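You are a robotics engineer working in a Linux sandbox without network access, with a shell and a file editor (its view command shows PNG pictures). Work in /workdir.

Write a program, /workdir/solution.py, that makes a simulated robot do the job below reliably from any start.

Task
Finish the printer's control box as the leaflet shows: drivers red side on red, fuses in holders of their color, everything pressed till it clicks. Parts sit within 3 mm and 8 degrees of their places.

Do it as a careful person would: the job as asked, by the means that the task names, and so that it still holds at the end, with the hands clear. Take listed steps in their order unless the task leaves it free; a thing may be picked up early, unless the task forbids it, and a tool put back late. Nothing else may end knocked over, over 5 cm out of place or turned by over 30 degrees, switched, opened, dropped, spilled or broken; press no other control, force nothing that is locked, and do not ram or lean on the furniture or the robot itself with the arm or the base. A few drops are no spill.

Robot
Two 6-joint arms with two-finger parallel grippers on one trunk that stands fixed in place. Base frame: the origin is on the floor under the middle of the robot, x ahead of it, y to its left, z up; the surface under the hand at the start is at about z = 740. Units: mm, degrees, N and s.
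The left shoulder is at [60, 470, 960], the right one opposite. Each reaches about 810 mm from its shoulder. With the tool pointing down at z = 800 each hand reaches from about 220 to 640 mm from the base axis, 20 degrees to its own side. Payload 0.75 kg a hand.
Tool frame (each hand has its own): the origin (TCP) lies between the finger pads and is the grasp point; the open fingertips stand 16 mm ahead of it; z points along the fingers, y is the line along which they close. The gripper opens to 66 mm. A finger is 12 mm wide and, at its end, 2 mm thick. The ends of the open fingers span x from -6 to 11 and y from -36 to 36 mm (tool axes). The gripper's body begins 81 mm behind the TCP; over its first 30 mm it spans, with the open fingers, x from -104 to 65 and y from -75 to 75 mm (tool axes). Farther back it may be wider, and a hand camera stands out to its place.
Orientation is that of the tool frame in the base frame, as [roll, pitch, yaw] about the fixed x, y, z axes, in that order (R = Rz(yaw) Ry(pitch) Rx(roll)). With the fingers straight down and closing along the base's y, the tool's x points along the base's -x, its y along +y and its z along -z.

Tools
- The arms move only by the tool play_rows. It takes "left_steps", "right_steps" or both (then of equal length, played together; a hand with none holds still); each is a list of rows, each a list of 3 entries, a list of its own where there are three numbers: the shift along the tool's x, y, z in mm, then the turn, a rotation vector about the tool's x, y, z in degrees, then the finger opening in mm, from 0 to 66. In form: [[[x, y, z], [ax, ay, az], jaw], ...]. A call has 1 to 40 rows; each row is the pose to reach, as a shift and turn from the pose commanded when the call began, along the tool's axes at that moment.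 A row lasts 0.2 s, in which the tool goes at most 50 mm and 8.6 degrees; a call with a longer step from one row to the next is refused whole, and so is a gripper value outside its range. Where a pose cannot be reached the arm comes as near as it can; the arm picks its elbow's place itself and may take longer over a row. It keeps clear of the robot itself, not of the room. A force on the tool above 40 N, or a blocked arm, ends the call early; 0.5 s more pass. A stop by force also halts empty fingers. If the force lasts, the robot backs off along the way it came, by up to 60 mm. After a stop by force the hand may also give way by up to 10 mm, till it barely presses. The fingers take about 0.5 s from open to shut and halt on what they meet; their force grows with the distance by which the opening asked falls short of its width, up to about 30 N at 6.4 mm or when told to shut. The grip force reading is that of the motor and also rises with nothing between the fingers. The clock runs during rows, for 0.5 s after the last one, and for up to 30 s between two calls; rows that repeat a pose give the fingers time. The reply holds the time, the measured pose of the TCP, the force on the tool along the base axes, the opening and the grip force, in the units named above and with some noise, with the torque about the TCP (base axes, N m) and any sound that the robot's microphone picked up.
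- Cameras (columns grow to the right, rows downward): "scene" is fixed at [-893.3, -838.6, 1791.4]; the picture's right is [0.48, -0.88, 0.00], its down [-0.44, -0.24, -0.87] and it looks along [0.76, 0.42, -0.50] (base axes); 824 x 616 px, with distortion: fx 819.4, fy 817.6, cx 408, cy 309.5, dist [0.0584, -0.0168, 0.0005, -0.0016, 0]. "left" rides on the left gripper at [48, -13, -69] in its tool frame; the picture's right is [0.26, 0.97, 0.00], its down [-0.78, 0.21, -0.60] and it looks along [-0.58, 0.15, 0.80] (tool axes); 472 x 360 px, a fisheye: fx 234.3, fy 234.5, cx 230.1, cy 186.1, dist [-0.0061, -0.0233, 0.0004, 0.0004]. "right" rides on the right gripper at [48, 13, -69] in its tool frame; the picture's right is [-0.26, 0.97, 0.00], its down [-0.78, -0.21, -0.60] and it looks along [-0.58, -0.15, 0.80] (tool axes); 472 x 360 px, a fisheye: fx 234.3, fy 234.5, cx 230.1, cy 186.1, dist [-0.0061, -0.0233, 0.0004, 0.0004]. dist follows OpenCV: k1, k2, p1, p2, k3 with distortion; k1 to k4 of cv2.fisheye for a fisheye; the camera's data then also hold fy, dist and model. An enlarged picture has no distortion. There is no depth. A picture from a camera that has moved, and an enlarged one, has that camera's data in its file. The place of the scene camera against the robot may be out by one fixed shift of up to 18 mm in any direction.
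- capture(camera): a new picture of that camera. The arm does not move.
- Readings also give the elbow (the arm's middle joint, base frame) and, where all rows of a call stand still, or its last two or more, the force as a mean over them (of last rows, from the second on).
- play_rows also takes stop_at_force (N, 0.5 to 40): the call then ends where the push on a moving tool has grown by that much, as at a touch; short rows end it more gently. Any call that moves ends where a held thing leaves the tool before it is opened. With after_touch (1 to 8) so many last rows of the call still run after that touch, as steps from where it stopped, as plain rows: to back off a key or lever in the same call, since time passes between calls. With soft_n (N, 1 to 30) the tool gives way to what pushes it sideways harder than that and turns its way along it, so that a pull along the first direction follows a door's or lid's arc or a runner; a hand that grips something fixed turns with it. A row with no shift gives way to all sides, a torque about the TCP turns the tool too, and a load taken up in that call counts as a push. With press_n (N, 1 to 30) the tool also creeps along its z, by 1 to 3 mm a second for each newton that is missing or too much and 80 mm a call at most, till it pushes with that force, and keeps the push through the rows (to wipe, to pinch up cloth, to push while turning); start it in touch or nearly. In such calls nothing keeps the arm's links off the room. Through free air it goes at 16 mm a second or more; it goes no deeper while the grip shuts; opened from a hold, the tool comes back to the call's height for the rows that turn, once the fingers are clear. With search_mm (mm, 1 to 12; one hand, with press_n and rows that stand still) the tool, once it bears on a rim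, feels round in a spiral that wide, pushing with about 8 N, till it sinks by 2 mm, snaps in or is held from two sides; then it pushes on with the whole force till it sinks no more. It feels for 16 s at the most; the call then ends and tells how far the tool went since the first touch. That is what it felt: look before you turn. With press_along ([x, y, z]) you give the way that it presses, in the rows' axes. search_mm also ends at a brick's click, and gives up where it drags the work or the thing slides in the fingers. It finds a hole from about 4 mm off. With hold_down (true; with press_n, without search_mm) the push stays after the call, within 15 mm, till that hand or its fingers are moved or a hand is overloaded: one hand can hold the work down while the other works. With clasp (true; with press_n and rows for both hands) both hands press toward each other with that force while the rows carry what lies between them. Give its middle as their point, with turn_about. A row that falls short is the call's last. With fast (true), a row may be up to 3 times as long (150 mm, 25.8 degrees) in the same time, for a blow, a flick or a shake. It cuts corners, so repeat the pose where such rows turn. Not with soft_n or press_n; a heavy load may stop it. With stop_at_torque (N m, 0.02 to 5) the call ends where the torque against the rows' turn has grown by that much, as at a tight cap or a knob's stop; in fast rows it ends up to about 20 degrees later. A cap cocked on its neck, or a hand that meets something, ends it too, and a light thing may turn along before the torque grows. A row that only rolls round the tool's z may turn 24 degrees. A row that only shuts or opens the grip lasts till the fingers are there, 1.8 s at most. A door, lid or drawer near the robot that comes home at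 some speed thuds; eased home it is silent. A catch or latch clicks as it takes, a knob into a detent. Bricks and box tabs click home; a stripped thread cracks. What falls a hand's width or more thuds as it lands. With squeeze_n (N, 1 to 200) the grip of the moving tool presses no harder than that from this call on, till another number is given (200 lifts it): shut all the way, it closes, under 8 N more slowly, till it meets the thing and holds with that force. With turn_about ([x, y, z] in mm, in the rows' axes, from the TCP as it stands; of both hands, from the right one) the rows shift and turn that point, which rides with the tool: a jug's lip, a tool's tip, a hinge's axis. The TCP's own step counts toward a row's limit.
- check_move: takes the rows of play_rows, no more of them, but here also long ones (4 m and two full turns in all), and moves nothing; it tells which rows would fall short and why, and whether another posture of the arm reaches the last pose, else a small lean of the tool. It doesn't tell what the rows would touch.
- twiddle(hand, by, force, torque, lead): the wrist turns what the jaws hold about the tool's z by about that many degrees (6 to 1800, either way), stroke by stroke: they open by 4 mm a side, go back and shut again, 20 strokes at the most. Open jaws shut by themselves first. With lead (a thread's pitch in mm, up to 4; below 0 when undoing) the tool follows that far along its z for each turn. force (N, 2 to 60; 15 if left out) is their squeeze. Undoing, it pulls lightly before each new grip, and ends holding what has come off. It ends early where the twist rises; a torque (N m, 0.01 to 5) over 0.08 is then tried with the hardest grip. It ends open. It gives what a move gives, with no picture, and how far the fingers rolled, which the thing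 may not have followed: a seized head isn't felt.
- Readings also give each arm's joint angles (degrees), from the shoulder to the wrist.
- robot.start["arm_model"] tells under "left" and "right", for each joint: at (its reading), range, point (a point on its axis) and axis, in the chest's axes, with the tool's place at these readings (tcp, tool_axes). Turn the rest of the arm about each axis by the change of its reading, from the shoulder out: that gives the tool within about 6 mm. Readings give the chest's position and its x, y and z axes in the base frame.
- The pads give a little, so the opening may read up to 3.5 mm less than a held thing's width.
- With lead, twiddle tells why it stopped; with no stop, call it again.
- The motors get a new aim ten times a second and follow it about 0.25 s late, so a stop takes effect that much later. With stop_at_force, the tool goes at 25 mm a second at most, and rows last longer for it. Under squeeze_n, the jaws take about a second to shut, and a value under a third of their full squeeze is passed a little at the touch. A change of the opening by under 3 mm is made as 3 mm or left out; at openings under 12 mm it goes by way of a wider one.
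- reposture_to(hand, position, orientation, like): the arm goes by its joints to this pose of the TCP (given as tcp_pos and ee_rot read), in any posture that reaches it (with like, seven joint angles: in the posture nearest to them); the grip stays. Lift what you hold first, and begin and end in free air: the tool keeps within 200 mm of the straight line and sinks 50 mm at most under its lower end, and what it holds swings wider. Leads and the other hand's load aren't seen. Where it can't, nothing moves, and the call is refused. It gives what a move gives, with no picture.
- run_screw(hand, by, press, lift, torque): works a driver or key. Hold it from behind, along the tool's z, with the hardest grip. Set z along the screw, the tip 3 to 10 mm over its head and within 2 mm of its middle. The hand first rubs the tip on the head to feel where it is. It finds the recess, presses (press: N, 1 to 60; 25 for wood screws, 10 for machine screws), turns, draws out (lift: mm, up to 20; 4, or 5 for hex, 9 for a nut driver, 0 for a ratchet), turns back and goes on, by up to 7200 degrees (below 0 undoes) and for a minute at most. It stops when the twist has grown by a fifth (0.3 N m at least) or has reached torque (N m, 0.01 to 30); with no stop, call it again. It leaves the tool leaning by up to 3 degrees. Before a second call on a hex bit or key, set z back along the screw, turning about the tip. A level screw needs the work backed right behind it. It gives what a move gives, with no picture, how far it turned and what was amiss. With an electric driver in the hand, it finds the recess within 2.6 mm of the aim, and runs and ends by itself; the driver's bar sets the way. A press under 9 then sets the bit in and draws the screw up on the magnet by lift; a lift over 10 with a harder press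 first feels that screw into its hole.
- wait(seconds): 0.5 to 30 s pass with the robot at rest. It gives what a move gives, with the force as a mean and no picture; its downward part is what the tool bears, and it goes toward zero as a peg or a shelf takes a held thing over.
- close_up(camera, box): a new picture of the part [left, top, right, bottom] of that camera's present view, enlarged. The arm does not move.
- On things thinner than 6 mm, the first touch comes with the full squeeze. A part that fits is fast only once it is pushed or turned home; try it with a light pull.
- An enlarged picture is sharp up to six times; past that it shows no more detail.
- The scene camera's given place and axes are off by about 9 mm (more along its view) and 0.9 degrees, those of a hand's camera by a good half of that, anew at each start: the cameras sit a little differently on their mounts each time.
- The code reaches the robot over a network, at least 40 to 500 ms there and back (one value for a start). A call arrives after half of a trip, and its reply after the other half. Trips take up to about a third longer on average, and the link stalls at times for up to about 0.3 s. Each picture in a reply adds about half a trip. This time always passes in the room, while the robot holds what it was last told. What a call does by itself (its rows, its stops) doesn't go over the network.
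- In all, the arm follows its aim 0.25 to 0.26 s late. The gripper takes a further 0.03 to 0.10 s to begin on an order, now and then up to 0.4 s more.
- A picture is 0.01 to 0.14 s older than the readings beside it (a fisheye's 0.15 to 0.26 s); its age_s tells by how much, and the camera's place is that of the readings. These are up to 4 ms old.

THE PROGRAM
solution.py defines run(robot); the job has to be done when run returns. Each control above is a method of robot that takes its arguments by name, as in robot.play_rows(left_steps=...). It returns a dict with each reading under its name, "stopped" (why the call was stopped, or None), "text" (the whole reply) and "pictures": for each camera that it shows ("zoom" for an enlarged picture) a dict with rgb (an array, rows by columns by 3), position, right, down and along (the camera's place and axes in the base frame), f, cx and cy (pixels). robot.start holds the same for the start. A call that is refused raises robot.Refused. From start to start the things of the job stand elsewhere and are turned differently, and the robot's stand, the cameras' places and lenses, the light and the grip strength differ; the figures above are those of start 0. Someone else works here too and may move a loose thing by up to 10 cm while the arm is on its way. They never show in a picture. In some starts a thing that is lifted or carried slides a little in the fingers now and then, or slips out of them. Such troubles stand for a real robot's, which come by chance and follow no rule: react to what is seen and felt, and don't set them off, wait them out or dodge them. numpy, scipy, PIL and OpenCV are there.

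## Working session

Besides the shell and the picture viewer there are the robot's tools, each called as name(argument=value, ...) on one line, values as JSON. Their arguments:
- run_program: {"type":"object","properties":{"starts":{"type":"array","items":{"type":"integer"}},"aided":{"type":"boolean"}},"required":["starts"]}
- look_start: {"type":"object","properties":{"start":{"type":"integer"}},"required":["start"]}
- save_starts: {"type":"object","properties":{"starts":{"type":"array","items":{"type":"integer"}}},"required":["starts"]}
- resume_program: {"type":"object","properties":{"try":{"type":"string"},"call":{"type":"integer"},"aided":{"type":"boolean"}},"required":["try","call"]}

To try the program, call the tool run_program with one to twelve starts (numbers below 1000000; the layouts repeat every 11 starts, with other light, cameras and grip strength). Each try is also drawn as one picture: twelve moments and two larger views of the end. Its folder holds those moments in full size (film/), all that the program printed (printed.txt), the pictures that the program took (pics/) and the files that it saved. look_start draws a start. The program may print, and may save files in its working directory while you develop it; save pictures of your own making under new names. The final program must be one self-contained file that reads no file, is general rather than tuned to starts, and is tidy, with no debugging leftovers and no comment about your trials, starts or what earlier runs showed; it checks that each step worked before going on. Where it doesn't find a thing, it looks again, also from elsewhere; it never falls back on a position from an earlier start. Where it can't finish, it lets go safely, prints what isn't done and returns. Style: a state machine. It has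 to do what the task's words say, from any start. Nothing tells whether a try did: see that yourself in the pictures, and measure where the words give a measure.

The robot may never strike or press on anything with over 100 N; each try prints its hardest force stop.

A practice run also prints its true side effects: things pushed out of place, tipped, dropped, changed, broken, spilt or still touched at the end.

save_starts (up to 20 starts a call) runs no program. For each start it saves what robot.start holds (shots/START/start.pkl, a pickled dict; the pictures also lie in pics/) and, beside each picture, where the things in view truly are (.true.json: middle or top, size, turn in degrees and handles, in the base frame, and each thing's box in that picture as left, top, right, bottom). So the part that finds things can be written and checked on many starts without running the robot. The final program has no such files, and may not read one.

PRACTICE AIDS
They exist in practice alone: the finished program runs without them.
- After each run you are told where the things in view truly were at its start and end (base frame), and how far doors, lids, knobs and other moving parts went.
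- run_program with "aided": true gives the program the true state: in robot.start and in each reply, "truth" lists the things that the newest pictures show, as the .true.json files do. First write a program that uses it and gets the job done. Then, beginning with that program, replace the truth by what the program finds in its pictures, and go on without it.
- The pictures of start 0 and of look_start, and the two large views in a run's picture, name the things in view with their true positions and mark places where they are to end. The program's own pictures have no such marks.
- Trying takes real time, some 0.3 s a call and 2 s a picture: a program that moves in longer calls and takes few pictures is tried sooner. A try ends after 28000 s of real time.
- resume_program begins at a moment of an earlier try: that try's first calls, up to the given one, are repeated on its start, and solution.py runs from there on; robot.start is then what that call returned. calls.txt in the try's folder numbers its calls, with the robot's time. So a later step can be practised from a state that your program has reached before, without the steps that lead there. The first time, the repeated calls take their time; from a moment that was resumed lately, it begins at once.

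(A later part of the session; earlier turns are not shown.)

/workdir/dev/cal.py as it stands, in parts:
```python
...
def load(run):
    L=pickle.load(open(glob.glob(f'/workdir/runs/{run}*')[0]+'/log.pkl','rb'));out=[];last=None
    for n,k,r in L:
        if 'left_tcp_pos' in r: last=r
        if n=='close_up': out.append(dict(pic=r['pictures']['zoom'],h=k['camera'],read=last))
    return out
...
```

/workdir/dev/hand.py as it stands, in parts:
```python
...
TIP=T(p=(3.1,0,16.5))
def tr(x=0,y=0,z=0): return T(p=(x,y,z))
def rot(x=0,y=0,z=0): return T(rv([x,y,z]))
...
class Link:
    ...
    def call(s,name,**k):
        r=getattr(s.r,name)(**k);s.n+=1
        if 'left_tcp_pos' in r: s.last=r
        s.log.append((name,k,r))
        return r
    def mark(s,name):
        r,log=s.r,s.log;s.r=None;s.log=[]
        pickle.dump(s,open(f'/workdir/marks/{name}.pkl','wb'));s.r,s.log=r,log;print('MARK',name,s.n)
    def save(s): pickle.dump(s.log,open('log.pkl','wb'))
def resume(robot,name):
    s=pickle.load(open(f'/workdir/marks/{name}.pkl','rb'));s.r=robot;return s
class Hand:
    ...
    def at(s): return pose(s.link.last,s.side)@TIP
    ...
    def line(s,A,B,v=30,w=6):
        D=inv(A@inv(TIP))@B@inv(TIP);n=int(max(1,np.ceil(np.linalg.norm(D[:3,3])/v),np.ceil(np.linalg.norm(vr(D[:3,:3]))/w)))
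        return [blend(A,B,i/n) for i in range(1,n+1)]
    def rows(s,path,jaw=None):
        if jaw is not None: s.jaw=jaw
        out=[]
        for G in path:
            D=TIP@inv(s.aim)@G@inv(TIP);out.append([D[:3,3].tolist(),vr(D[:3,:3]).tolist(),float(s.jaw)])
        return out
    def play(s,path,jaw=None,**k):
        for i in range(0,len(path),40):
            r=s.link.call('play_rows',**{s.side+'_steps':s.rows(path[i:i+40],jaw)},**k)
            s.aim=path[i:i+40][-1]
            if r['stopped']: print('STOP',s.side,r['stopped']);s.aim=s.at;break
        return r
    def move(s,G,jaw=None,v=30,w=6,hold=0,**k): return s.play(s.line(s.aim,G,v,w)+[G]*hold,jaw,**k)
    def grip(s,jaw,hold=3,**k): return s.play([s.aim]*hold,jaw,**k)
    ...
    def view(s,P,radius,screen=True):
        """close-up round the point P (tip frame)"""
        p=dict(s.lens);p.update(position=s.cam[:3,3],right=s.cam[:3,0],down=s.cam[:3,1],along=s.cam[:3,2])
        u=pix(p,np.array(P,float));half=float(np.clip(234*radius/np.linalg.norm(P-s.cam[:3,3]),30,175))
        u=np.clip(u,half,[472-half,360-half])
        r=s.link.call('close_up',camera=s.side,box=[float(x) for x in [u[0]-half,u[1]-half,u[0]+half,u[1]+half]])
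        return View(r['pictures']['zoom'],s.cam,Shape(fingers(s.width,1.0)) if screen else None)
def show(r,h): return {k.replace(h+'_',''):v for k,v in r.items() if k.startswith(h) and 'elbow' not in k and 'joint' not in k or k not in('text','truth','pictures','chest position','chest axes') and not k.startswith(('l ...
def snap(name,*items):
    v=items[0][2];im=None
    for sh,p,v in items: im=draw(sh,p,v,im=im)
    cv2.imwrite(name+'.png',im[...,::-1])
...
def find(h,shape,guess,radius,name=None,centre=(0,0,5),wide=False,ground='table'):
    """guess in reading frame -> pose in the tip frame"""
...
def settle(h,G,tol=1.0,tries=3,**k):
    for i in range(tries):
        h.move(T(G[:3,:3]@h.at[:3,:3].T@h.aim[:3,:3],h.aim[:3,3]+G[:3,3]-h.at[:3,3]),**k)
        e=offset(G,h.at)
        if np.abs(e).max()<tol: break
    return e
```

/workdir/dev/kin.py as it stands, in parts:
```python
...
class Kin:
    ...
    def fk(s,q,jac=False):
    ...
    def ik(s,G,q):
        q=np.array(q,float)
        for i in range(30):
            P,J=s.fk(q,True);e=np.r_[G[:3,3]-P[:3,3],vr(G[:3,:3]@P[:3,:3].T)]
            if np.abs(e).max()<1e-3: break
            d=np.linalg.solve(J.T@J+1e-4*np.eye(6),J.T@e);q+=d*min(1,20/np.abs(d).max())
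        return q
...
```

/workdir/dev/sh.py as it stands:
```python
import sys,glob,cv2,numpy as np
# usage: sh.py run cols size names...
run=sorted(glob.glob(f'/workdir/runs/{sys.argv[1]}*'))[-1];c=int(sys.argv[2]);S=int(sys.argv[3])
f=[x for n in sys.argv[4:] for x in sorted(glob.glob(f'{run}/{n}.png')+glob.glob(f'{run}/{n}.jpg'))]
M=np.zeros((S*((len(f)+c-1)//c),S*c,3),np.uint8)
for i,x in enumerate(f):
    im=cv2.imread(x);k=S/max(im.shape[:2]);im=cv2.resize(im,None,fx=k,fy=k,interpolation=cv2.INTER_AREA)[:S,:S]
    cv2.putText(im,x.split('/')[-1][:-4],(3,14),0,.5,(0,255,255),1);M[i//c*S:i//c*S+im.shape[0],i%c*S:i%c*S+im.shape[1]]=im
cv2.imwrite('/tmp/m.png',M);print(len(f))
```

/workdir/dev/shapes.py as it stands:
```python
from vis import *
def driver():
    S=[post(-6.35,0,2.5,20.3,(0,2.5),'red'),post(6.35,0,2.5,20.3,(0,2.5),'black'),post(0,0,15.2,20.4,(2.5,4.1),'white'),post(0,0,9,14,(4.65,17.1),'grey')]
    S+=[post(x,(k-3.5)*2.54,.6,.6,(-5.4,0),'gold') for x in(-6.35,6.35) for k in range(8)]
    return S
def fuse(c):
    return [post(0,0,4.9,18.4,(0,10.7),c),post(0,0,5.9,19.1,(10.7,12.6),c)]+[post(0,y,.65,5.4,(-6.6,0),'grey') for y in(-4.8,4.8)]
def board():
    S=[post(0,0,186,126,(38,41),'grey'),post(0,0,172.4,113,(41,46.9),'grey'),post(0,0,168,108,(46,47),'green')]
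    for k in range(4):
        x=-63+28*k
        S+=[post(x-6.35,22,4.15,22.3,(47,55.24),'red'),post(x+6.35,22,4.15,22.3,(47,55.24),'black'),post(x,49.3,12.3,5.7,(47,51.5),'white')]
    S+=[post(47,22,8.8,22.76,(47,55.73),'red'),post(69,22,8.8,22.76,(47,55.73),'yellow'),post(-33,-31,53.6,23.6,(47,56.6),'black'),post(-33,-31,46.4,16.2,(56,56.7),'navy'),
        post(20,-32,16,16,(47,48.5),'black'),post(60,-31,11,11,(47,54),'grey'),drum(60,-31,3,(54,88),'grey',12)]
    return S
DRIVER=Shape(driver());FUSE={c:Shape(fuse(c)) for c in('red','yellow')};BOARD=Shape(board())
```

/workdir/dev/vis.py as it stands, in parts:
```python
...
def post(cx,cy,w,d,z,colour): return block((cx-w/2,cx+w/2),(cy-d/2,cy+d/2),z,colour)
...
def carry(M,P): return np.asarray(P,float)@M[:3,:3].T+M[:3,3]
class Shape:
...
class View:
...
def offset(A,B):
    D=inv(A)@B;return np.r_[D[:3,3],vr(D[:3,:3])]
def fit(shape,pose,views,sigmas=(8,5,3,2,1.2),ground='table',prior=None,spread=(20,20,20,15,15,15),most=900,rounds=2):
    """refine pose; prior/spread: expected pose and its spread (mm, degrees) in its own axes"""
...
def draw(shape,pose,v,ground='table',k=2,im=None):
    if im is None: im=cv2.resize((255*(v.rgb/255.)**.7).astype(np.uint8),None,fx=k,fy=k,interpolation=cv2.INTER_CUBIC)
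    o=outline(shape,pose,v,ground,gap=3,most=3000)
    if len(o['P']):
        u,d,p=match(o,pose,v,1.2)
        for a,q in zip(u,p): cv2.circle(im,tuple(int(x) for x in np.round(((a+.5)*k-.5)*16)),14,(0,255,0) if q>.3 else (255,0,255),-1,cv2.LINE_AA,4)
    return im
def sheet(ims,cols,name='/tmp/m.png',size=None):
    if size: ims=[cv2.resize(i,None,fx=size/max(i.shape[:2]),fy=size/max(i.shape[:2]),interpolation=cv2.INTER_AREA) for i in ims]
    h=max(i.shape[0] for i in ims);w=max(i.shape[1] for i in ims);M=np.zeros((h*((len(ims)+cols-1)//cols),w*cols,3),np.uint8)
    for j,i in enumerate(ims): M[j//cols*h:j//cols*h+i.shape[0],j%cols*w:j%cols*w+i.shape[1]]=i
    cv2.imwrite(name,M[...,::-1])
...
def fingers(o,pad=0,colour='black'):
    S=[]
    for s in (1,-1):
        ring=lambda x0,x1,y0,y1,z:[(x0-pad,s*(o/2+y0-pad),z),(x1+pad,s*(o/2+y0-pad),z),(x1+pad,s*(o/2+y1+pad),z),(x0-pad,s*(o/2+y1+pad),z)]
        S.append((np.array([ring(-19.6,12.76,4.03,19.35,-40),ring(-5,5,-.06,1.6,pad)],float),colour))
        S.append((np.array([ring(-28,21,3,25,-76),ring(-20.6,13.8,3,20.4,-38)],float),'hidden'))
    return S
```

```bash
cd /workdir && cat >> dev/hand.py <<'EOF'
def swing(h,G,like,jaw=None):
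    K=h.kin;q0=K.ik(h.aim@inv(TIP),h.q);q1=K.ik(G@inv(TIP),like);n=2
    while True:
        P=[K.fk(q0+(q1-q0)*i/n) for i in range(n+1)];d=np.array([offset(a,b) for a,b in zip(P,P[1:])])
        if np.linalg.norm(d[:,:3],axis=1).max()<40 and np.linalg.norm(d[:,3:],axis=1).max()<8: break
        n+=1
    r=h.play([p@TIP for p in P[1:]],jaw);print('swing',n,q1,h.q,'lowest',min((p@TIP)[2,3] for p in P));return r
EOF
cat > solution.py <<'EOF'
import sys; sys.path.insert(0,'/workdir/dev')
from hand import *
def run(robot):
    k=resume(robot,'held');L,R=k.L,k.R;X=k.X
    D=tr(340,-100,900)@rot(z=116)
    G=D@inv(X);swing(L,G,[26,0,120,0,-80,0])
    X=find(L,DRIVER,L.at@X,20,'a5');k.X=X
    gr=tr(z=8.5)@rot(z=90)@rot(x=180);k.gr=gr
    D=L.at@X
    print(settle(L,G))
    D=L.at@X;k.D=D
    Gr=D@tr(z=70)@gr;swing(R,Gr,[50,20,80,0,70,20],jaw=30)
    R.view(np.array([0,0,80.]),100);k.call('close_up',camera='scene',box=[250,200,550,450])
    k.mark('meet')
    k.save()
EOF
```

```text
(no output)
```

resume_program(try="013_start1", call=15, aided=true)

```text
start 1: the program ran to its end; ended at 32 s after 8 calls; force stops 0; side effects: cb driver1 is still touched; picture: runs/014_start1/film.png
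truly, at the start (base frame, mm): control box middle [394.0, -30.0, 784.0], turned 90.0 degrees; stepper driver middle [464.0, 196.0, 747.0], turned -76.0 degrees; stepper driver middle [473.0, 131.0, 747.0], turned 112.0 degrees; stepper driver middle [674.0, 122.0, 747.0], turned 80.0 degrees; stepper driver middle [533.0, -23.0, 747.0], turned -67.0 degrees; red fuse middle [533.0, -72.0, 743.0], turned -3.0 degrees; yellow fuse middle [295.0, 82.0, 743.0], turned -165.0 degrees; box cover middle [557.0, -237.0, 768.0], turned -174.0 degrees; menu knob middle [536.0, 97.0, 749.0], turned 33.0 degrees; fuse rack middle [647.0, 205.0, 746.0], turned -90.0 degrees
truly, at the end (base frame, mm): control box middle [397.0, -31.0, 784.0], turned 87.0 degrees; stepper driver middle [464.0, 196.0, 747.0], turned -76.0 degrees; stepper driver middle [349.0, -88.0, 902.0], turned 118.0 degrees; stepper driver middle [674.0, 122.0, 747.0], turned 80.0 degrees; stepper driver middle [533.0, -23.0, 747.0], turned -67.0 degrees; red fuse middle [533.0, -72.0, 743.0], turned -3.0 degrees; yellow fuse middle [295.0, 82.0, 743.0], turned -165.0 degrees; box cover middle [557.0, -237.0, 768.0], turned -174.0 degrees; menu knob middle [536.0, 97.0, 749.0], turned 33.0 degrees; fuse rack middle [647.0, 205.0, 746.0], turned -90.0 degrees
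swing 26 [ 63.53  49.87  97.    -0.96 -69.75  -0.16] [ 63.3  50.2  97.1  -0.8 -69.1   0.4] lowest 820.6052277444077
a5 score 0.42 sd [0.16 0.05 0.17 0.26 0.26 0.13] X [ 0.05 -0.18 -8.52] [   1.86   76.48 -178.82]
[ 4.11 -1.61 -1.97  0.25  0.46  0.31]
swing 4 [52.4  21.1  74.29  0.84 83.92 26.48] [52.8 22.1 73.6  0.7 84.2 27. ] lowest 974.0253817131319
MARK meet 23
```

```bash
cd /workdir && ls runs/014_start1/pics runs/014_start1/film; python3 dev/sh.py 014 2 800 a5 'pics/*zoom' film
```

```text
runs/014_start1/film:
00_0s.png
01_6s.png
02_6s.png
03_12s.png
04_12s.png
05_18s.png
06_18s.png
07_25s.png
08_25s.png
09_31s.png
10_31s.png
11_32s.png

runs/014_start1/pics:
019_zoom.json
019_zoom.png
022_zoom.json
022_zoom.png
028_zoom.json
028_zoom.png
029_zoom.json
029_zoom.png
6
```

View /tmp/m.png

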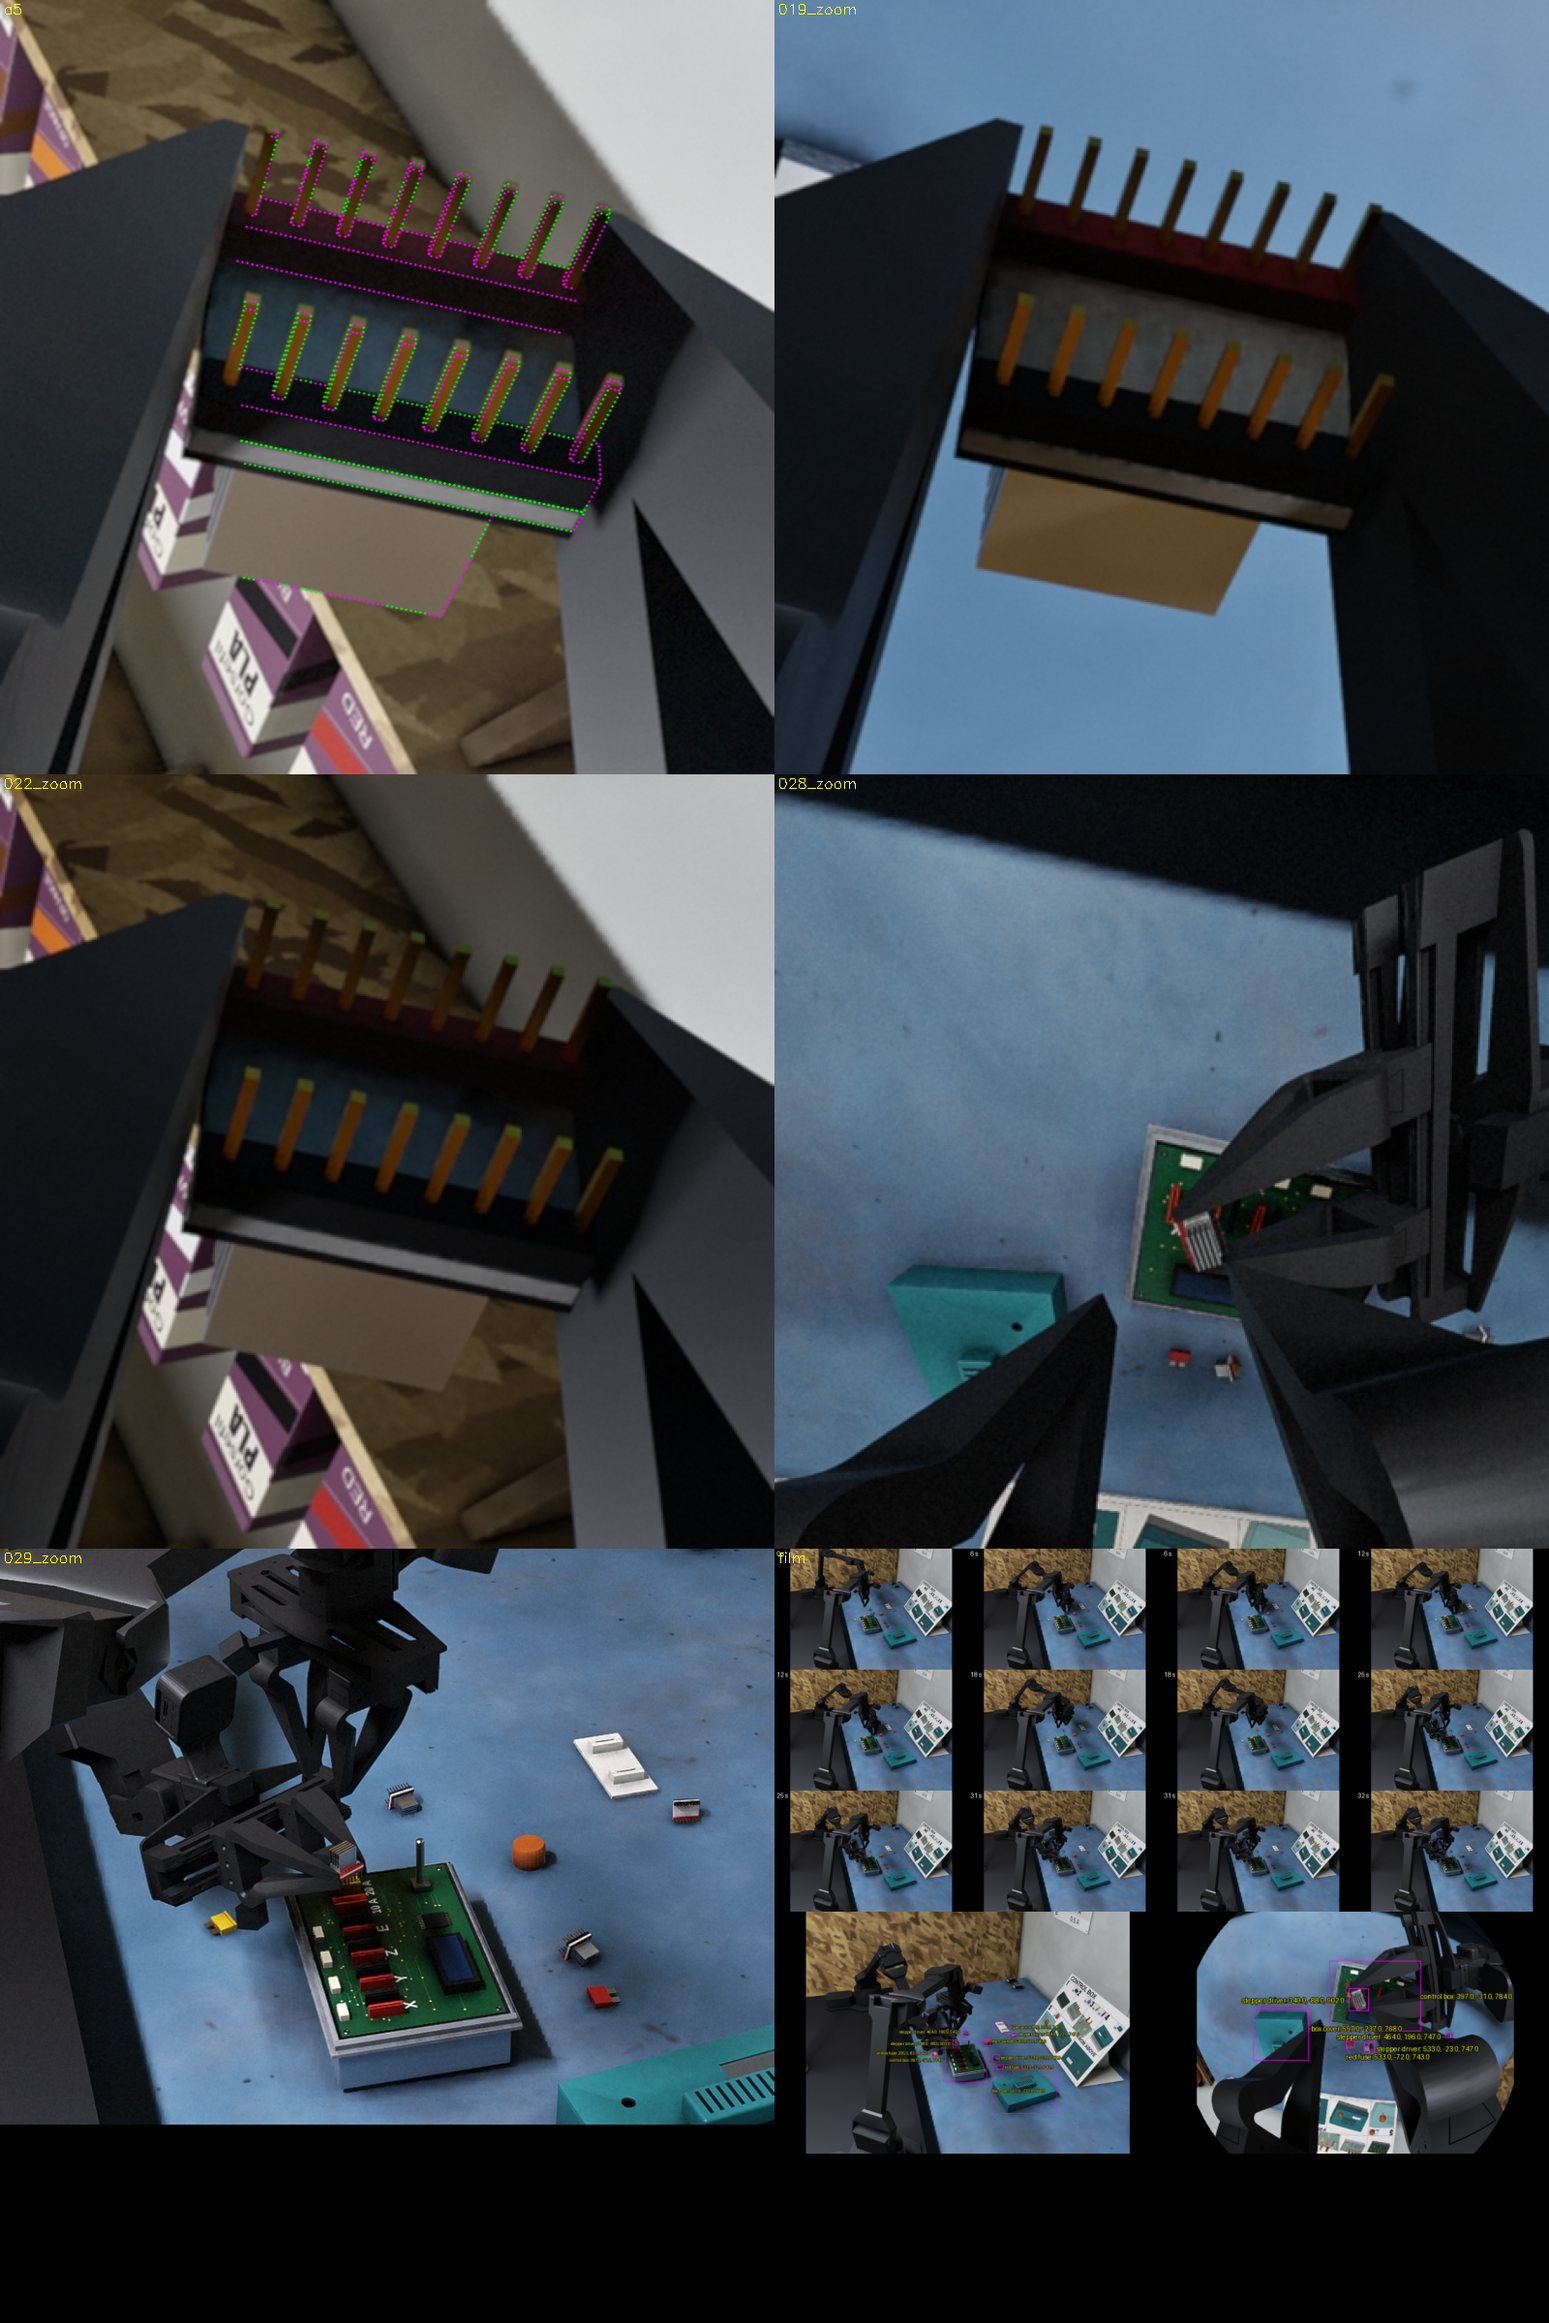

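```bash
cd /workdir && cat > solution.py <<'EOF'
import sys; sys.path.insert(0,'/workdir/dev')
from hand import *
def moved(S,M): return [(carry(M,r),c) for r,c in S]
def run(robot):
    k=resume(robot,'meet');L,R=k.L,k.R;X=k.X;gr=k.gr
    both=Shape(driver()+moved(fingers(L.width),inv(X)))
    Y=find(R,both,k.D,50,'b0',wide=25,ground='any');D=R.at@Y
    print(settle(R,D@tr(z=25)@gr,jaw=26))
    Y=find(R,both,D,25,'b1',ground='any');D=R.at@Y
    print(R.link.call('check_move',right_steps=R.rows([D@gr])))
    print(settle(R,D@tr(z=12)@gr,jaw=22))
    Y=find(R,both,D,25,'b2',ground='any');D=R.at@Y
    print(settle(R,D@gr,jaw=20));print(k.last['text'][:200])
    Y=find(R,both,D,20,'b3',ground='any');D=R.at@Y;print('off',offset(D@gr,R.at))
    k.call('close_up',camera='scene',box=[320,290,420,390])
    k.Y=Y;k.mark('around')
    print(show(R.grip(0,4),'right'))
    Y=find(R,both,R.at@Y,20,'b4',ground='any')
    X=find(L,DRIVER,L.at@X,20,'b5',ground='any')
    print(show(L.grip(34,3),'left'))
    print(show(L.move(L.aim@tr(z=-50)),'left'))
    Y=find(R,DRIVER,R.at@Y,20,'b6',ground='any');k.Y=Y
    k.mark('given')
    k.save()
EOF
```

```text
(no output)
```

resume_program(try="014_start1", call=23, aided=true)

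```text
start 1: the program ran to its end; ended at 54 s after 21 calls; force stops 0; side effects: cb driver1 is still touched; picture: runs/015_start1/film.png
truly, at the start (base frame, mm): control box middle [394.0, -30.0, 784.0], turned 90.0 degrees; stepper driver middle [464.0, 196.0, 747.0], turned -76.0 degrees; stepper driver middle [473.0, 131.0, 747.0], turned 112.0 degrees; stepper driver middle [674.0, 122.0, 747.0], turned 80.0 degrees; stepper driver middle [533.0, -23.0, 747.0], turned -67.0 degrees; red fuse middle [533.0, -72.0, 743.0], turned -3.0 degrees; yellow fuse middle [295.0, 82.0, 743.0], turned -165.0 degrees; box cover middle [557.0, -237.0, 768.0], turned -174.0 degrees; menu knob middle [536.0, 97.0, 749.0], turned 33.0 degrees; fuse rack middle [647.0, 205.0, 746.0], turned -90.0 degrees
truly, at the end (base frame, mm): control box middle [397.0, -31.0, 784.0], turned 87.0 degrees; stepper driver middle [464.0, 196.0, 747.0], turned -76.0 degrees; stepper driver middle [349.0, -90.0, 904.0], turned 117.0 degrees; stepper driver middle [674.0, 122.0, 747.0], turned 80.0 degrees; stepper driver middle [533.0, -23.0, 747.0], turned -67.0 degrees; red fuse middle [533.0, -72.0, 743.0], turned -3.0 degrees; yellow fuse middle [295.0, 82.0, 743.0], turned -165.0 degrees; box cover middle [557.0, -237.0, 768.0], turned -174.0 degrees; menu knob middle [536.0, 97.0, 749.0], turned 33.0 degrees; fuse rack middle [647.0, 205.0, 746.0], turned -90.0 degrees
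er driver', 'centre': [674.0, 122.0, 747.0], 'size': [16.0, 20.0, 22.0], 'yaw': 80.0, 'tilt': 104, 'foot_top_z': [737.0, 757.0]}, {'name': 'stepper driver', 'centre': [533.0, -23.0, 747.0], 'size': [16.0, 20.0, 22.0], 'yaw': -67.0, 'tilt': 104, 'foot_top_z': [737.0, 757.0]}, {'name': 'red fuse', 'centre': [533.0, -72.0, 743.0], 'size': [6.0, 19.0, 19.0], 'yaw': -3.0, 'tilt': 88, 'foot_top_z': [739.0, 746.0]}, {'name': 'yellow fuse', 'centre': [295.0, 82.0, 743.0], 'size': [6.0, 19.0, 19.0], 'yaw': -165.0, 'tilt': 88, 'foot_top_z': [739.0, 746.0]}, {'name': 'box cover', 'centre': [557.0, -237.0, 768.0], 'size': [186.0, 126.0, 56.0], 'yaw': -174.0, 'tilt': 0, 'foot_top_z': [740.0, 796.0]}, {'name': 'menu knob', 'centre': [536.0, 97.0, 749.0], 'size': [25.0, 25.0, 18.0], 'yaw': 33.0, 'tilt': 0, 'foot_top_z': [740.0, 758.0]}, {'name': 'fuse rack', 'centre': [647.0, 205.0, 746.0], 'size': [90.0, 40.0, 12.0], 'yaw': -90.0, 'tilt': 0, 'foot_top_z': [740.0, 752.0]}], 'pictures': {}}
[-1.25  1.41  0.25 -0.09 -0.16  0.27]
b2 score 0.29 sd [0.09 0.16 0.41 0.35 0.39 0.3 ] X [ 1.09 -2.07 21.84] [-179.68   -0.43   90.2 ]
[ 1.25 -0.7   2.92  0.48  0.57 -0.37]
time_s: 45.8
left_tcp_pos: [334.3, -93.8, 899.9]
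left_ee_rot: [4.3, 77.0, -60.4]
left_wrist_force: [-0.2, 1.4, -0.6]
left_torque: [0.03, -0.07, 0.02]
left_grip_width: 19.5
left_gripper_force: 33.2
lef
b3 score 0.28 sd [0.04 0.1  0.24 0.35 0.24 0.23] X [-0.39  0.55  1.95] [176.76  -5.04  89.69]
off [ 0.28 -0.72  6.59 -5.03  3.25  0.45]
MARK around 38
{'stopped': None, 'time_s': 49.0, 'tcp_pos': [350.0, -83.8, 918.9], 'ee_rot': [-175.4, -3.3, -151.3], 'wrist_force': [0.6, 2.2, 3.2], 'mean force': [0.43, 1.14, 2.46], 'torque': [-0.23, 0.12, 0.12], 'grip_width': 8.1, 'gripper_force': 33.1}
b4 score 0.29 sd [0.14 0.18 0.45 0.29 0.46 0.41] X [-0.12  0.11  1.17] [176.99  -3.11  91.37]
b5 score 0.41 sd [0.18 0.05 0.14 0.24 0.3  0.14] X [ 0.55 -0.11 -8.38] [   0.9    82.98 -179.89]
{'stopped': None, 'time_s': 52.5, 'tcp_pos': [335.6, -93.2, 899.1], 'ee_rot': [3.5, 77.2, -60.9], 'wrist_force': [0.6, 0.1, -2.1], 'mean force': [0.85, -0.54, -1.35], 'torque': [-0.05, -0.1, -0.03], 'grip_width': 33.5, 'gripper_force': 0.1}
{'stopped': None, 'time_s': 53.7, 'tcp_pos': [312.9, -51.9, 883.5], 'ee_rot': [3.2, 77.4, -61.8], 'wrist_force': [1.4, -4.1, -6.0], 'torque': [0.09, 0.03, 0.05], 'grip_width': 33.5, 'gripper_force': 0.1}
b6 score 0.55 sd [0.13 0.21 0.66 0.55 0.41 0.32] X [-0.52  0.05  3.08] [175.58  -1.52  89.79]
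MARK given 44
```

```bash
cd /workdir && cut -c1-250 runs/015_start1/printed.txt | head -8; python3 dev/sh.py 015 3 560 'b?' 'pics/*4?_zoom'; ls runs/015_start1/pics
```

```text
b0 score 0.40 sd [0.22 0.6  1.53 0.82 1.01 0.64] X [-20.1    4.56  78.46] [179.9   -1.74  85.97]
[-1.36 -0.41  1.03  0.17 -0.06 -0.37]
b1 score 0.31 sd [0.06 0.13 0.36 0.34 0.27 0.27] X [ 6.94  1.81 23.62] [-177.39   -2.58   90.96]
{'stopped': None, 'text': 'every row is in reach', 'every row is in reach': '', 'truth': [{'name': 'control box', 'centre': [397.0, -31.0, 784.0], 'size': [186.0, 126.0, 88.0], 'yaw': 87.0, 'tilt': 0, 'foot_top_z': [740.0, 828.0]}, {'name': 'stepper 
[-1.25  1.41  0.25 -0.09 -0.16  0.27]
b2 score 0.29 sd [0.09 0.16 0.41 0.35 0.39 0.3 ] X [ 1.09 -2.07 21.84] [-179.68   -0.43   90.2 ]
[ 1.25 -0.7   2.92  0.48  0.57 -0.37]
time_s: 45.8
10
031_zoom.json
031_zoom.png
032_zoom.json
032_zoom.png
037_zoom.json
037_zoom.png
042_zoom.json
042_zoom.png
047_zoom.json
047_zoom.png
048_zoom.json
048_zoom.png
051_zoom.json
051_zoom.png
052_zoom.json
052_zoom.png
055_zoom.json
055_zoom.png
```

View /tmp/m.png

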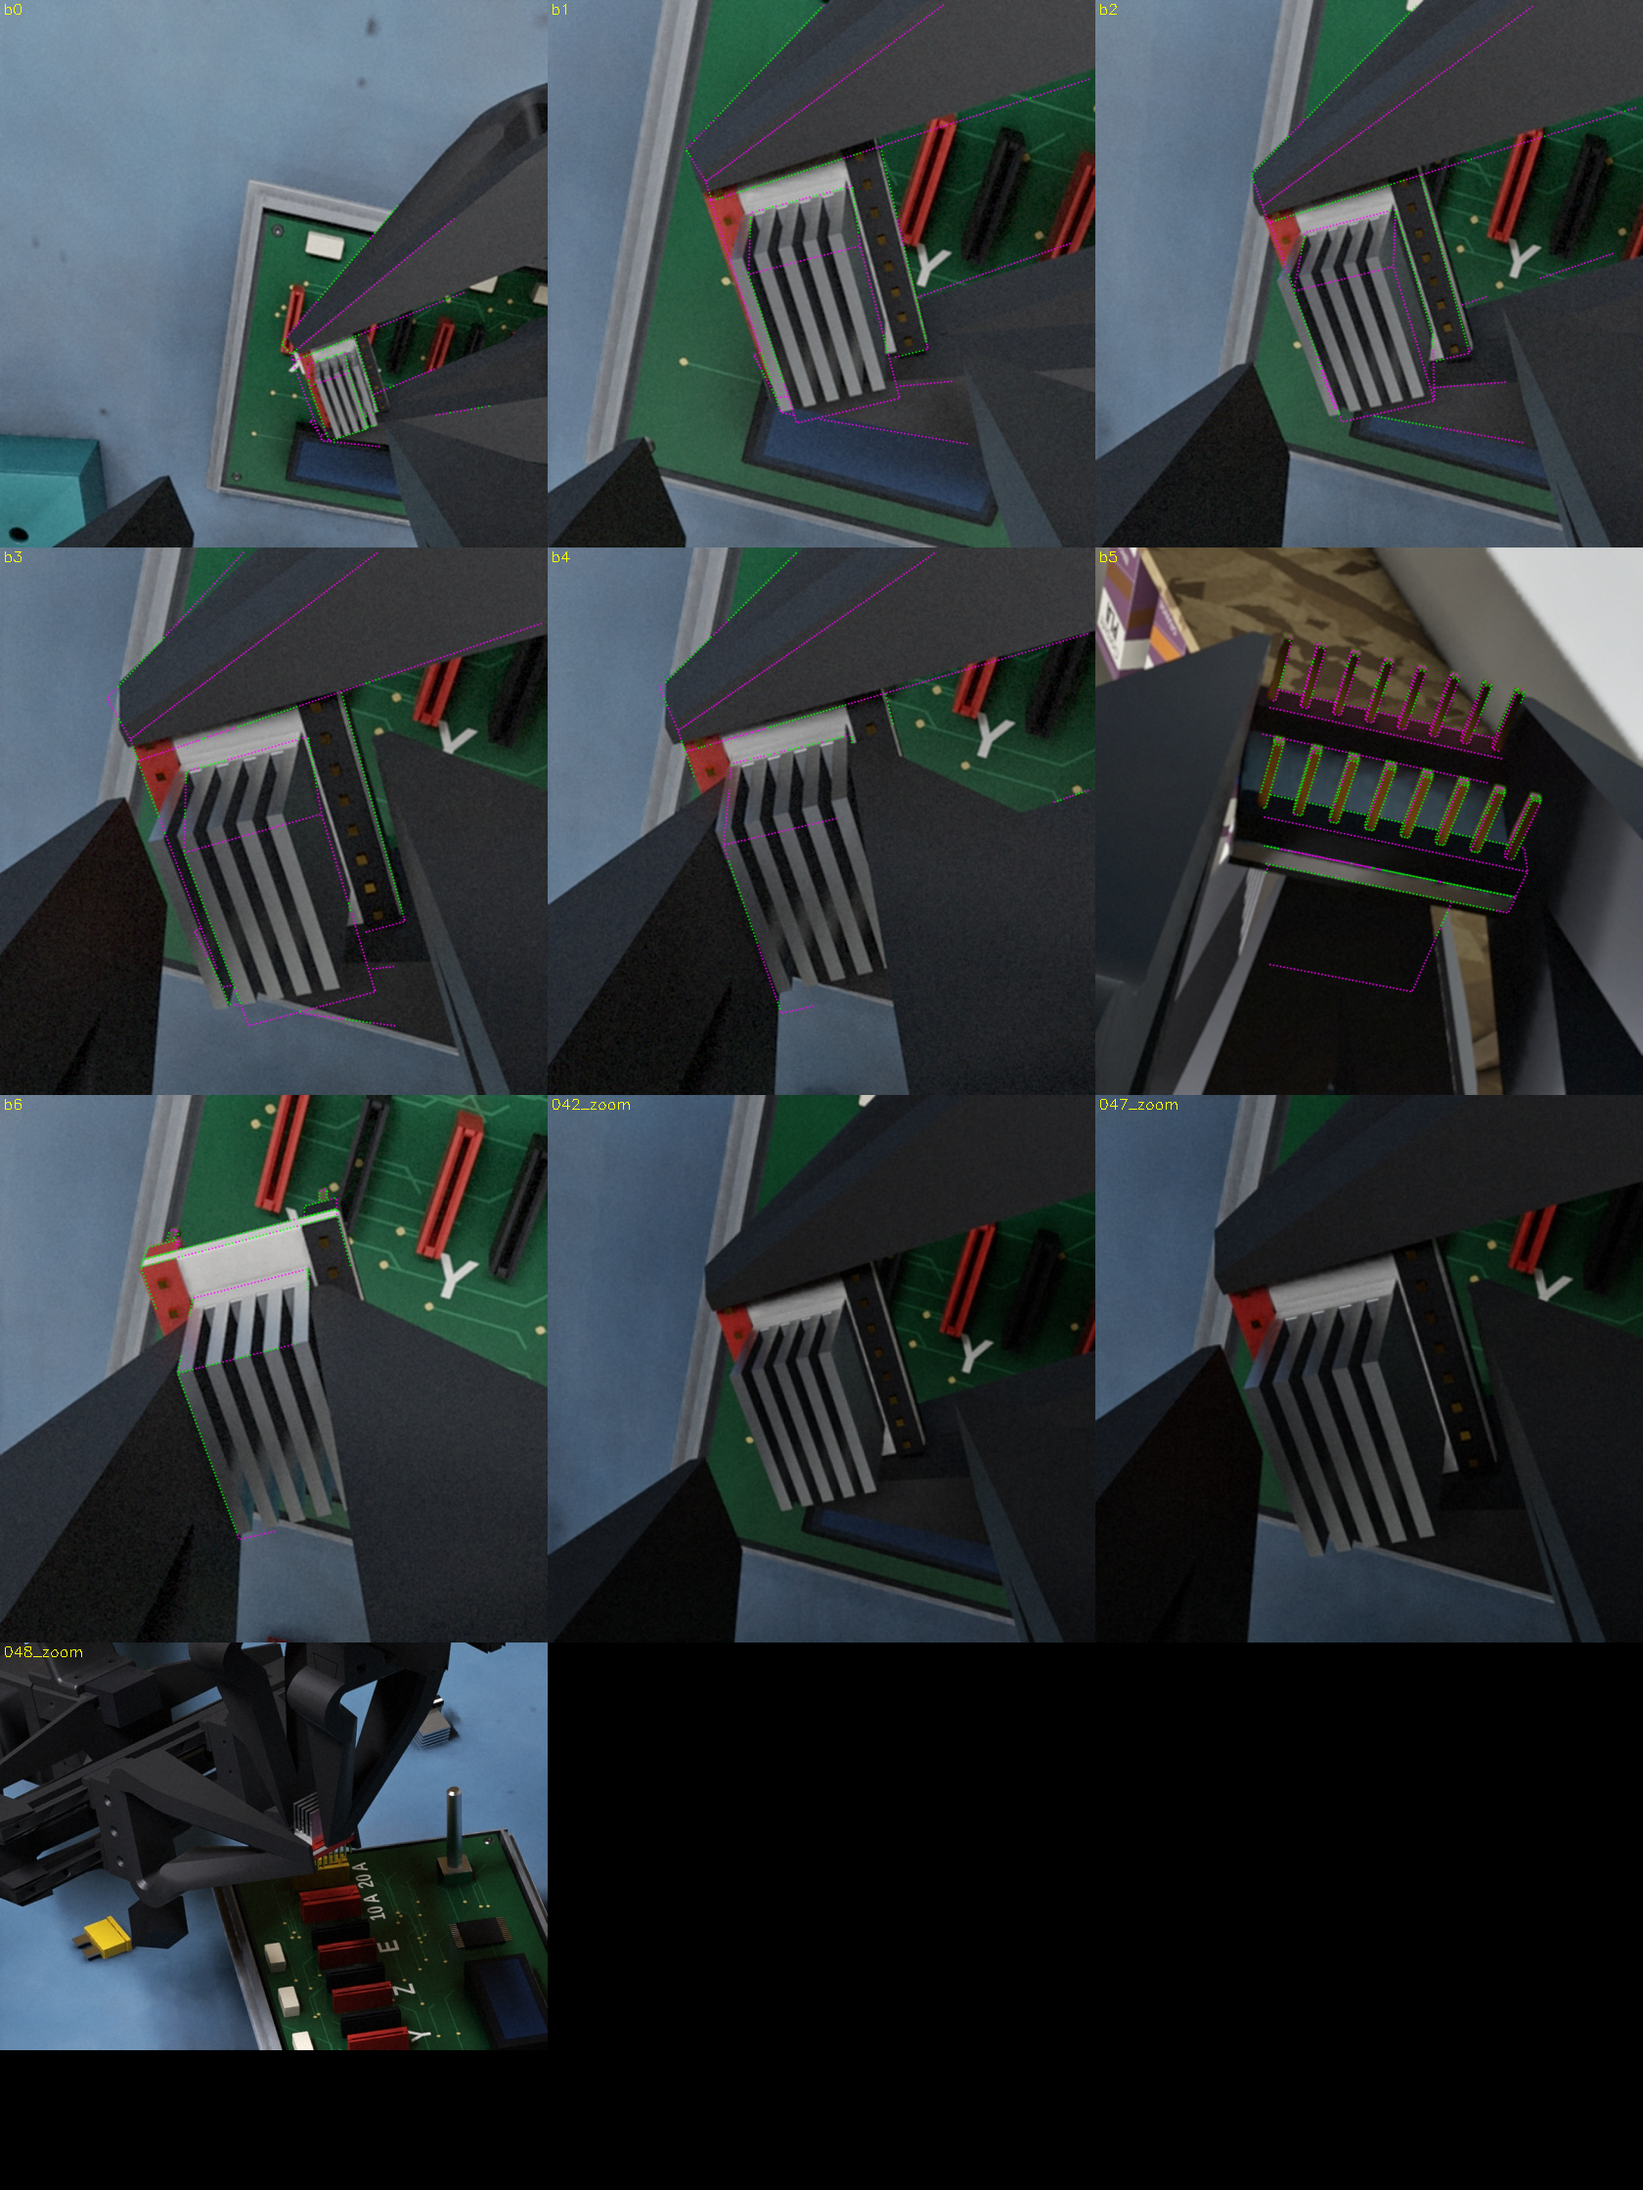

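```bash
cd /workdir
cat > /tmp/c1.py <<'EOF'
import sys; sys.path.insert(0,'/workdir/dev')
from hand import *
from cal import *
def make(p):
    S=[post(-6.35,0,p['hw'],p['hl'],(0,p['hh']),'red'),post(6.35,0,p['hw'],p['hl'],(0,p['hh']),'black'),post(0,0,p['pw'],p['pl'],(p['hh'],p['pt']),'white'),
       post(-p['sx'],0,p['sw'],p['sl'],(p['pt'],p['st']),'red'),post(p['sx'],0,p['sw'],p['sl'],(p['pt'],p['st']),'black'),
       post(0,0,4*p['fp']+p['ft'],p['fl'],(p['b0'],p['b1']),'grey')]
    S+=[post(k*p['fp'],0,p['ft'],p['fl'],(p['b1'],p['top']),'grey') for k in range(-2,3)]
    S+=[post(x,(k-3.5)*2.54,.6,.6,(-p['pin'],0),'gold') for x in(-6.35,6.35) for k in range(8)]
    return Shape(S)
p=dict(hw=2.5,hl=20.3,hh=2.5,pw=15.2,pl=20.4,pt=4.1,sx=6.35,sw=2.5,sl=20.3,st=4.4,fp=2.0,ft=1.0,fl=14,b0=4.65,b1=6,top=17.1,pin=5.4)
k=pickle.load(open('/workdir/marks/given.pkl','rb'))
Z=load('015');A=load('013') if 0 else []
print(len(Z))
S=make(p);G=[]
for z,X,sh in [(Z[7],k.Y,None)]:
    pass
ims=[]
def V(z,h): return View(z['pic'],h.cam,Shape(fingers(z['read'][h.side+'_grip_width'],.5)))
v=V(Z[-1],k.R);P,sc,sd=fit(S,k.Y,[v],(8,5,3,2,1.2),'any');print(sc,P[:3,3],ele(P[:3,:3]));ims.append(draw(S,P,v,'any'));G.append([P,[v]])
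Z4=load('014');v=V(Z4[0],k.L);P,sc,sd=fit(S,k.X,[v],(8,5,3,2,1.2),'any');print(sc,P[:3,3],ele(P[:3,:3]));ims.append(draw(S,P,v,'any'));G.append([P,[v]])
sheet(ims,2)
EOF
python3 /tmp/c1.py
```

```text
8
0.5837266148128234 [-0.64  0.11  3.39] [175.57  -1.12  89.76]
0.4318315680969422 [ 0.08 -0.18 -8.54] [   1.87   76.41 -178.81]
```

View /tmp/m.png

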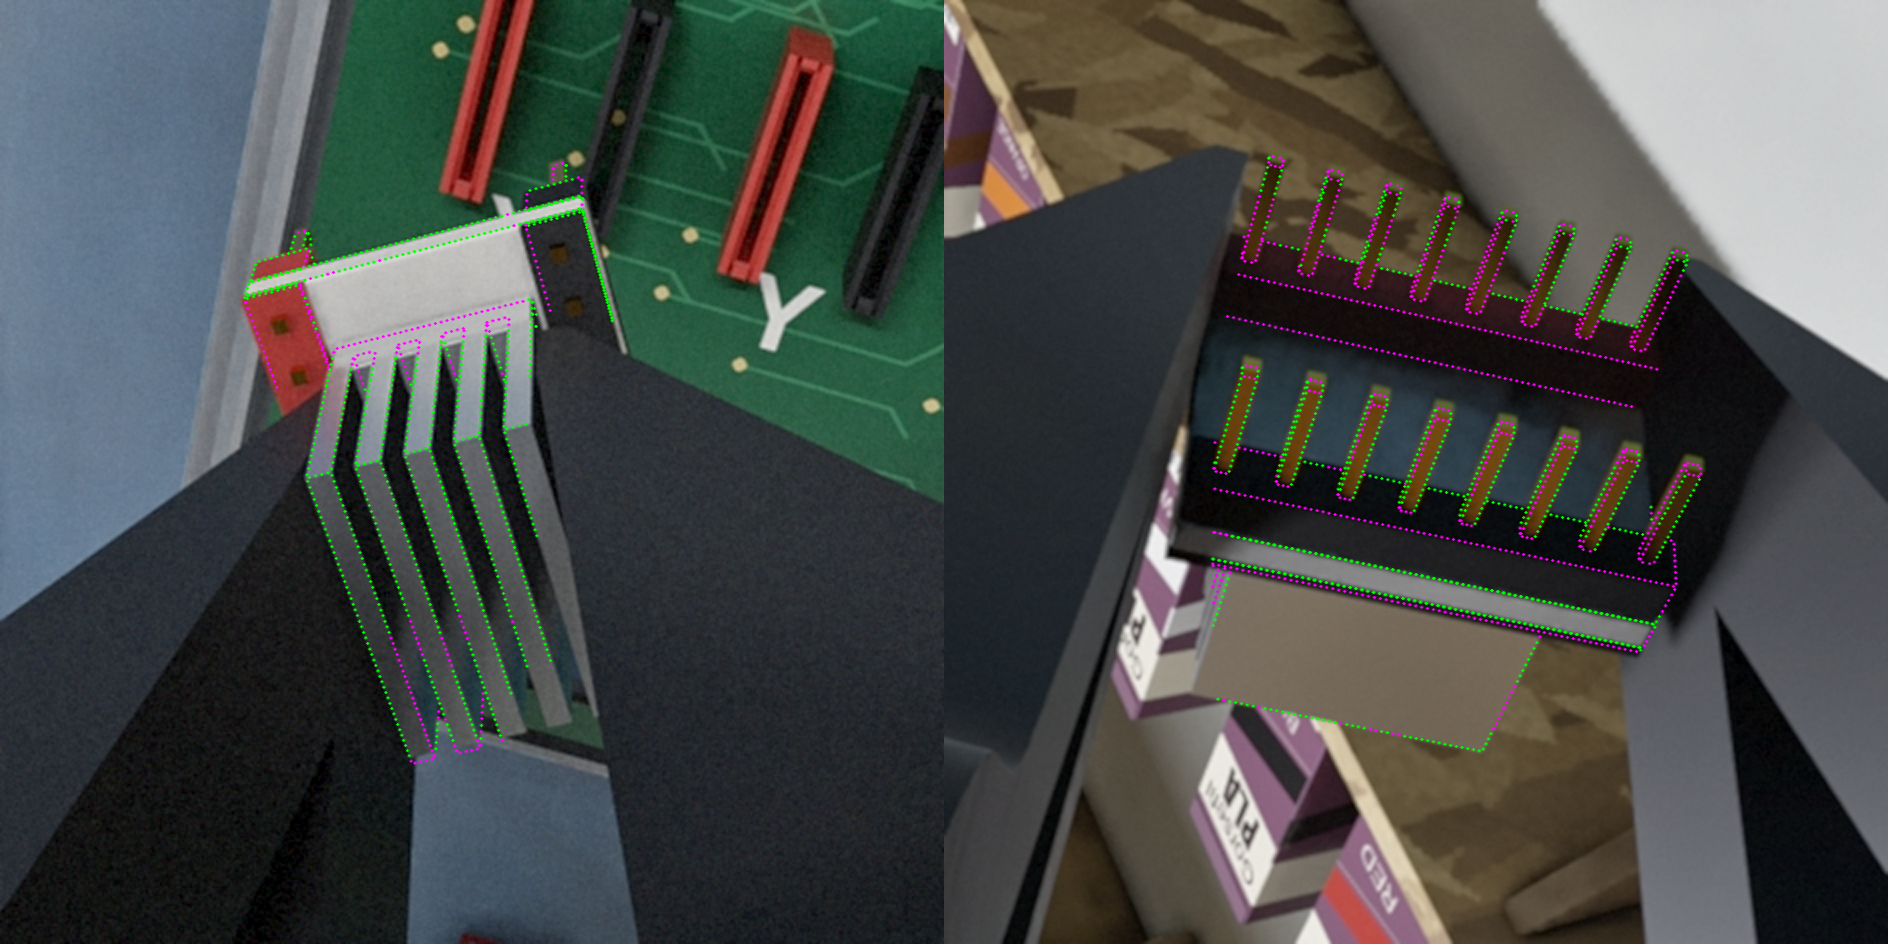

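```bash
cd /workdir && python3 - <<'EOF'
s=open('dev/shapes.py').read()
a=s.index('def driver');b=s.index('def fuse')
s=s[:a]+'''def driver():
    S=[post(-6.35,0,2.5,20.3,(0,2.5),'red'),post(6.35,0,2.5,20.3,(0,2.5),'black'),post(0,0,15.2,20.4,(2.5,4.1),'white'),
       post(-6.35,0,2.5,20.3,(4.1,4.5),'red'),post(6.35,0,2.5,20.3,(4.1,4.5),'black'),post(0,0,9,14,(4.65,6),'grey'),post(0,0,8,13.9,(6,17.05),'black')]
    S+=[post(2*k,0,1,14,(6,17.1),'grey') for k in range(-2,3)]
    S+=[post(x,(k-3.5)*2.54,.6,.6,(-5.5,0),'gold') for x in(-6.35,6.35) for k in range(8)]
    return S
'''+s[b:]
open('dev/shapes.py','w').write(s)
EOF
cat >> dev/hand.py <<'EOF'
def moved(S,M): return [(carry(M,r),c) for r,c in S]
def descend(h,G,up=24,n=6,**k):
    K=h.kin;q=K.ik(G@inv(TIP),h.q);u=K.ik(tr(z=up)@G@inv(TIP),q);fk=lambda q:K.fk(q)@TIP
    return h.play(h.line(h.aim,fk(u),v=20)+[fk(u+[2,0,0,2,0,3])]*3+[fk(u)]*2+[fk(u+(q-u)*j/n) for j in range(1,n+1)],**k)
EOF
cat > solution.py <<'EOF'
import sys; sys.path.insert(0,'/workdir/dev')
from hand import *
def run(robot):
    k=resume(robot,'given');L,R=k.L,k.R;Y=k.Y
    L.move(tr(-30,200,100)@L.aim)
    B=tr(397,-31,740)@rot(z=87);seat=tr(-63,22,55.24)
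    G=B@seat@tr(z=60)@inv(Y);print(R.kin.ik(G@inv(TIP),R.q));settle(R,G,tol=3)
    def look(B,Y,rad,name,wide=0):
        v=R.view(carry(inv(R.at)@B@seat,(0,0,0)) if rad>50 else carry(Y,(0,0,-3)),rad)
        if rad<50: Y,sy,sd=fit(DRIVER,Y,[v],(5,3,2,1.2),'any');print('Y %.2f'%sy,sd,Y[:3,3],ele(Y[:3,:3]))
        w=View(dict(rgb=v.rgb,f=v.f,cx=v.c[0]+.5,cy=v.c[1]+.5),v.cam,Shape(fingers(R.width,1)+moved(driver()[:7],Y)))
        c=[fit(BOARD,inv(R.at)@tr(x,y)@B,[w],(16,12,8,5,3,2,1.2),most=400) for x in np.arange(-wide,wide+1,8) for y in np.arange(-wide,wide+1,8)]
        X,sc,sd=max(c,key=lambda f:f[1]);snap(name,(DRIVER,Y,v),(BOARD,X,w));print(name,'%.2f'%sc,sd,'rel',offset(X@seat,Y))
        return R.at@X,Y
    B,Y=look(B,Y,110,'c0',16)
    hover=lambda:B@seat@tr(z=5.5+4)@inv(Y)
    settle(R,tr(z=15)@hover(),tol=2)
    B,Y=look(B,Y,40,'c1')
    C=hover()
    for i in range(4):
        descend(R,C);B,Y=look(B,Y,35,'c%d'%(i+2));G=hover()
        C=T(G[:3,:3]@R.at[:3,:3].T@C[:3,:3],C[:3,3]+G[:3,3]-R.at[:3,3])
    k.B,k.Y,k.C=B,Y,C;k.mark('hover')
    print(show(descend(R,tr(z=-8)@C,up=32,n=8),'right'))
    B,Y=look(B,Y,35,'d0')
    k.mark('in')
    print(show(R.play([R.aim]*15,press_n=15),'right'),k.last['text'][-300:])
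    B,Y=look(B,Y,35,'d1')
    k.save()
EOF
```

```text
(no output)
```

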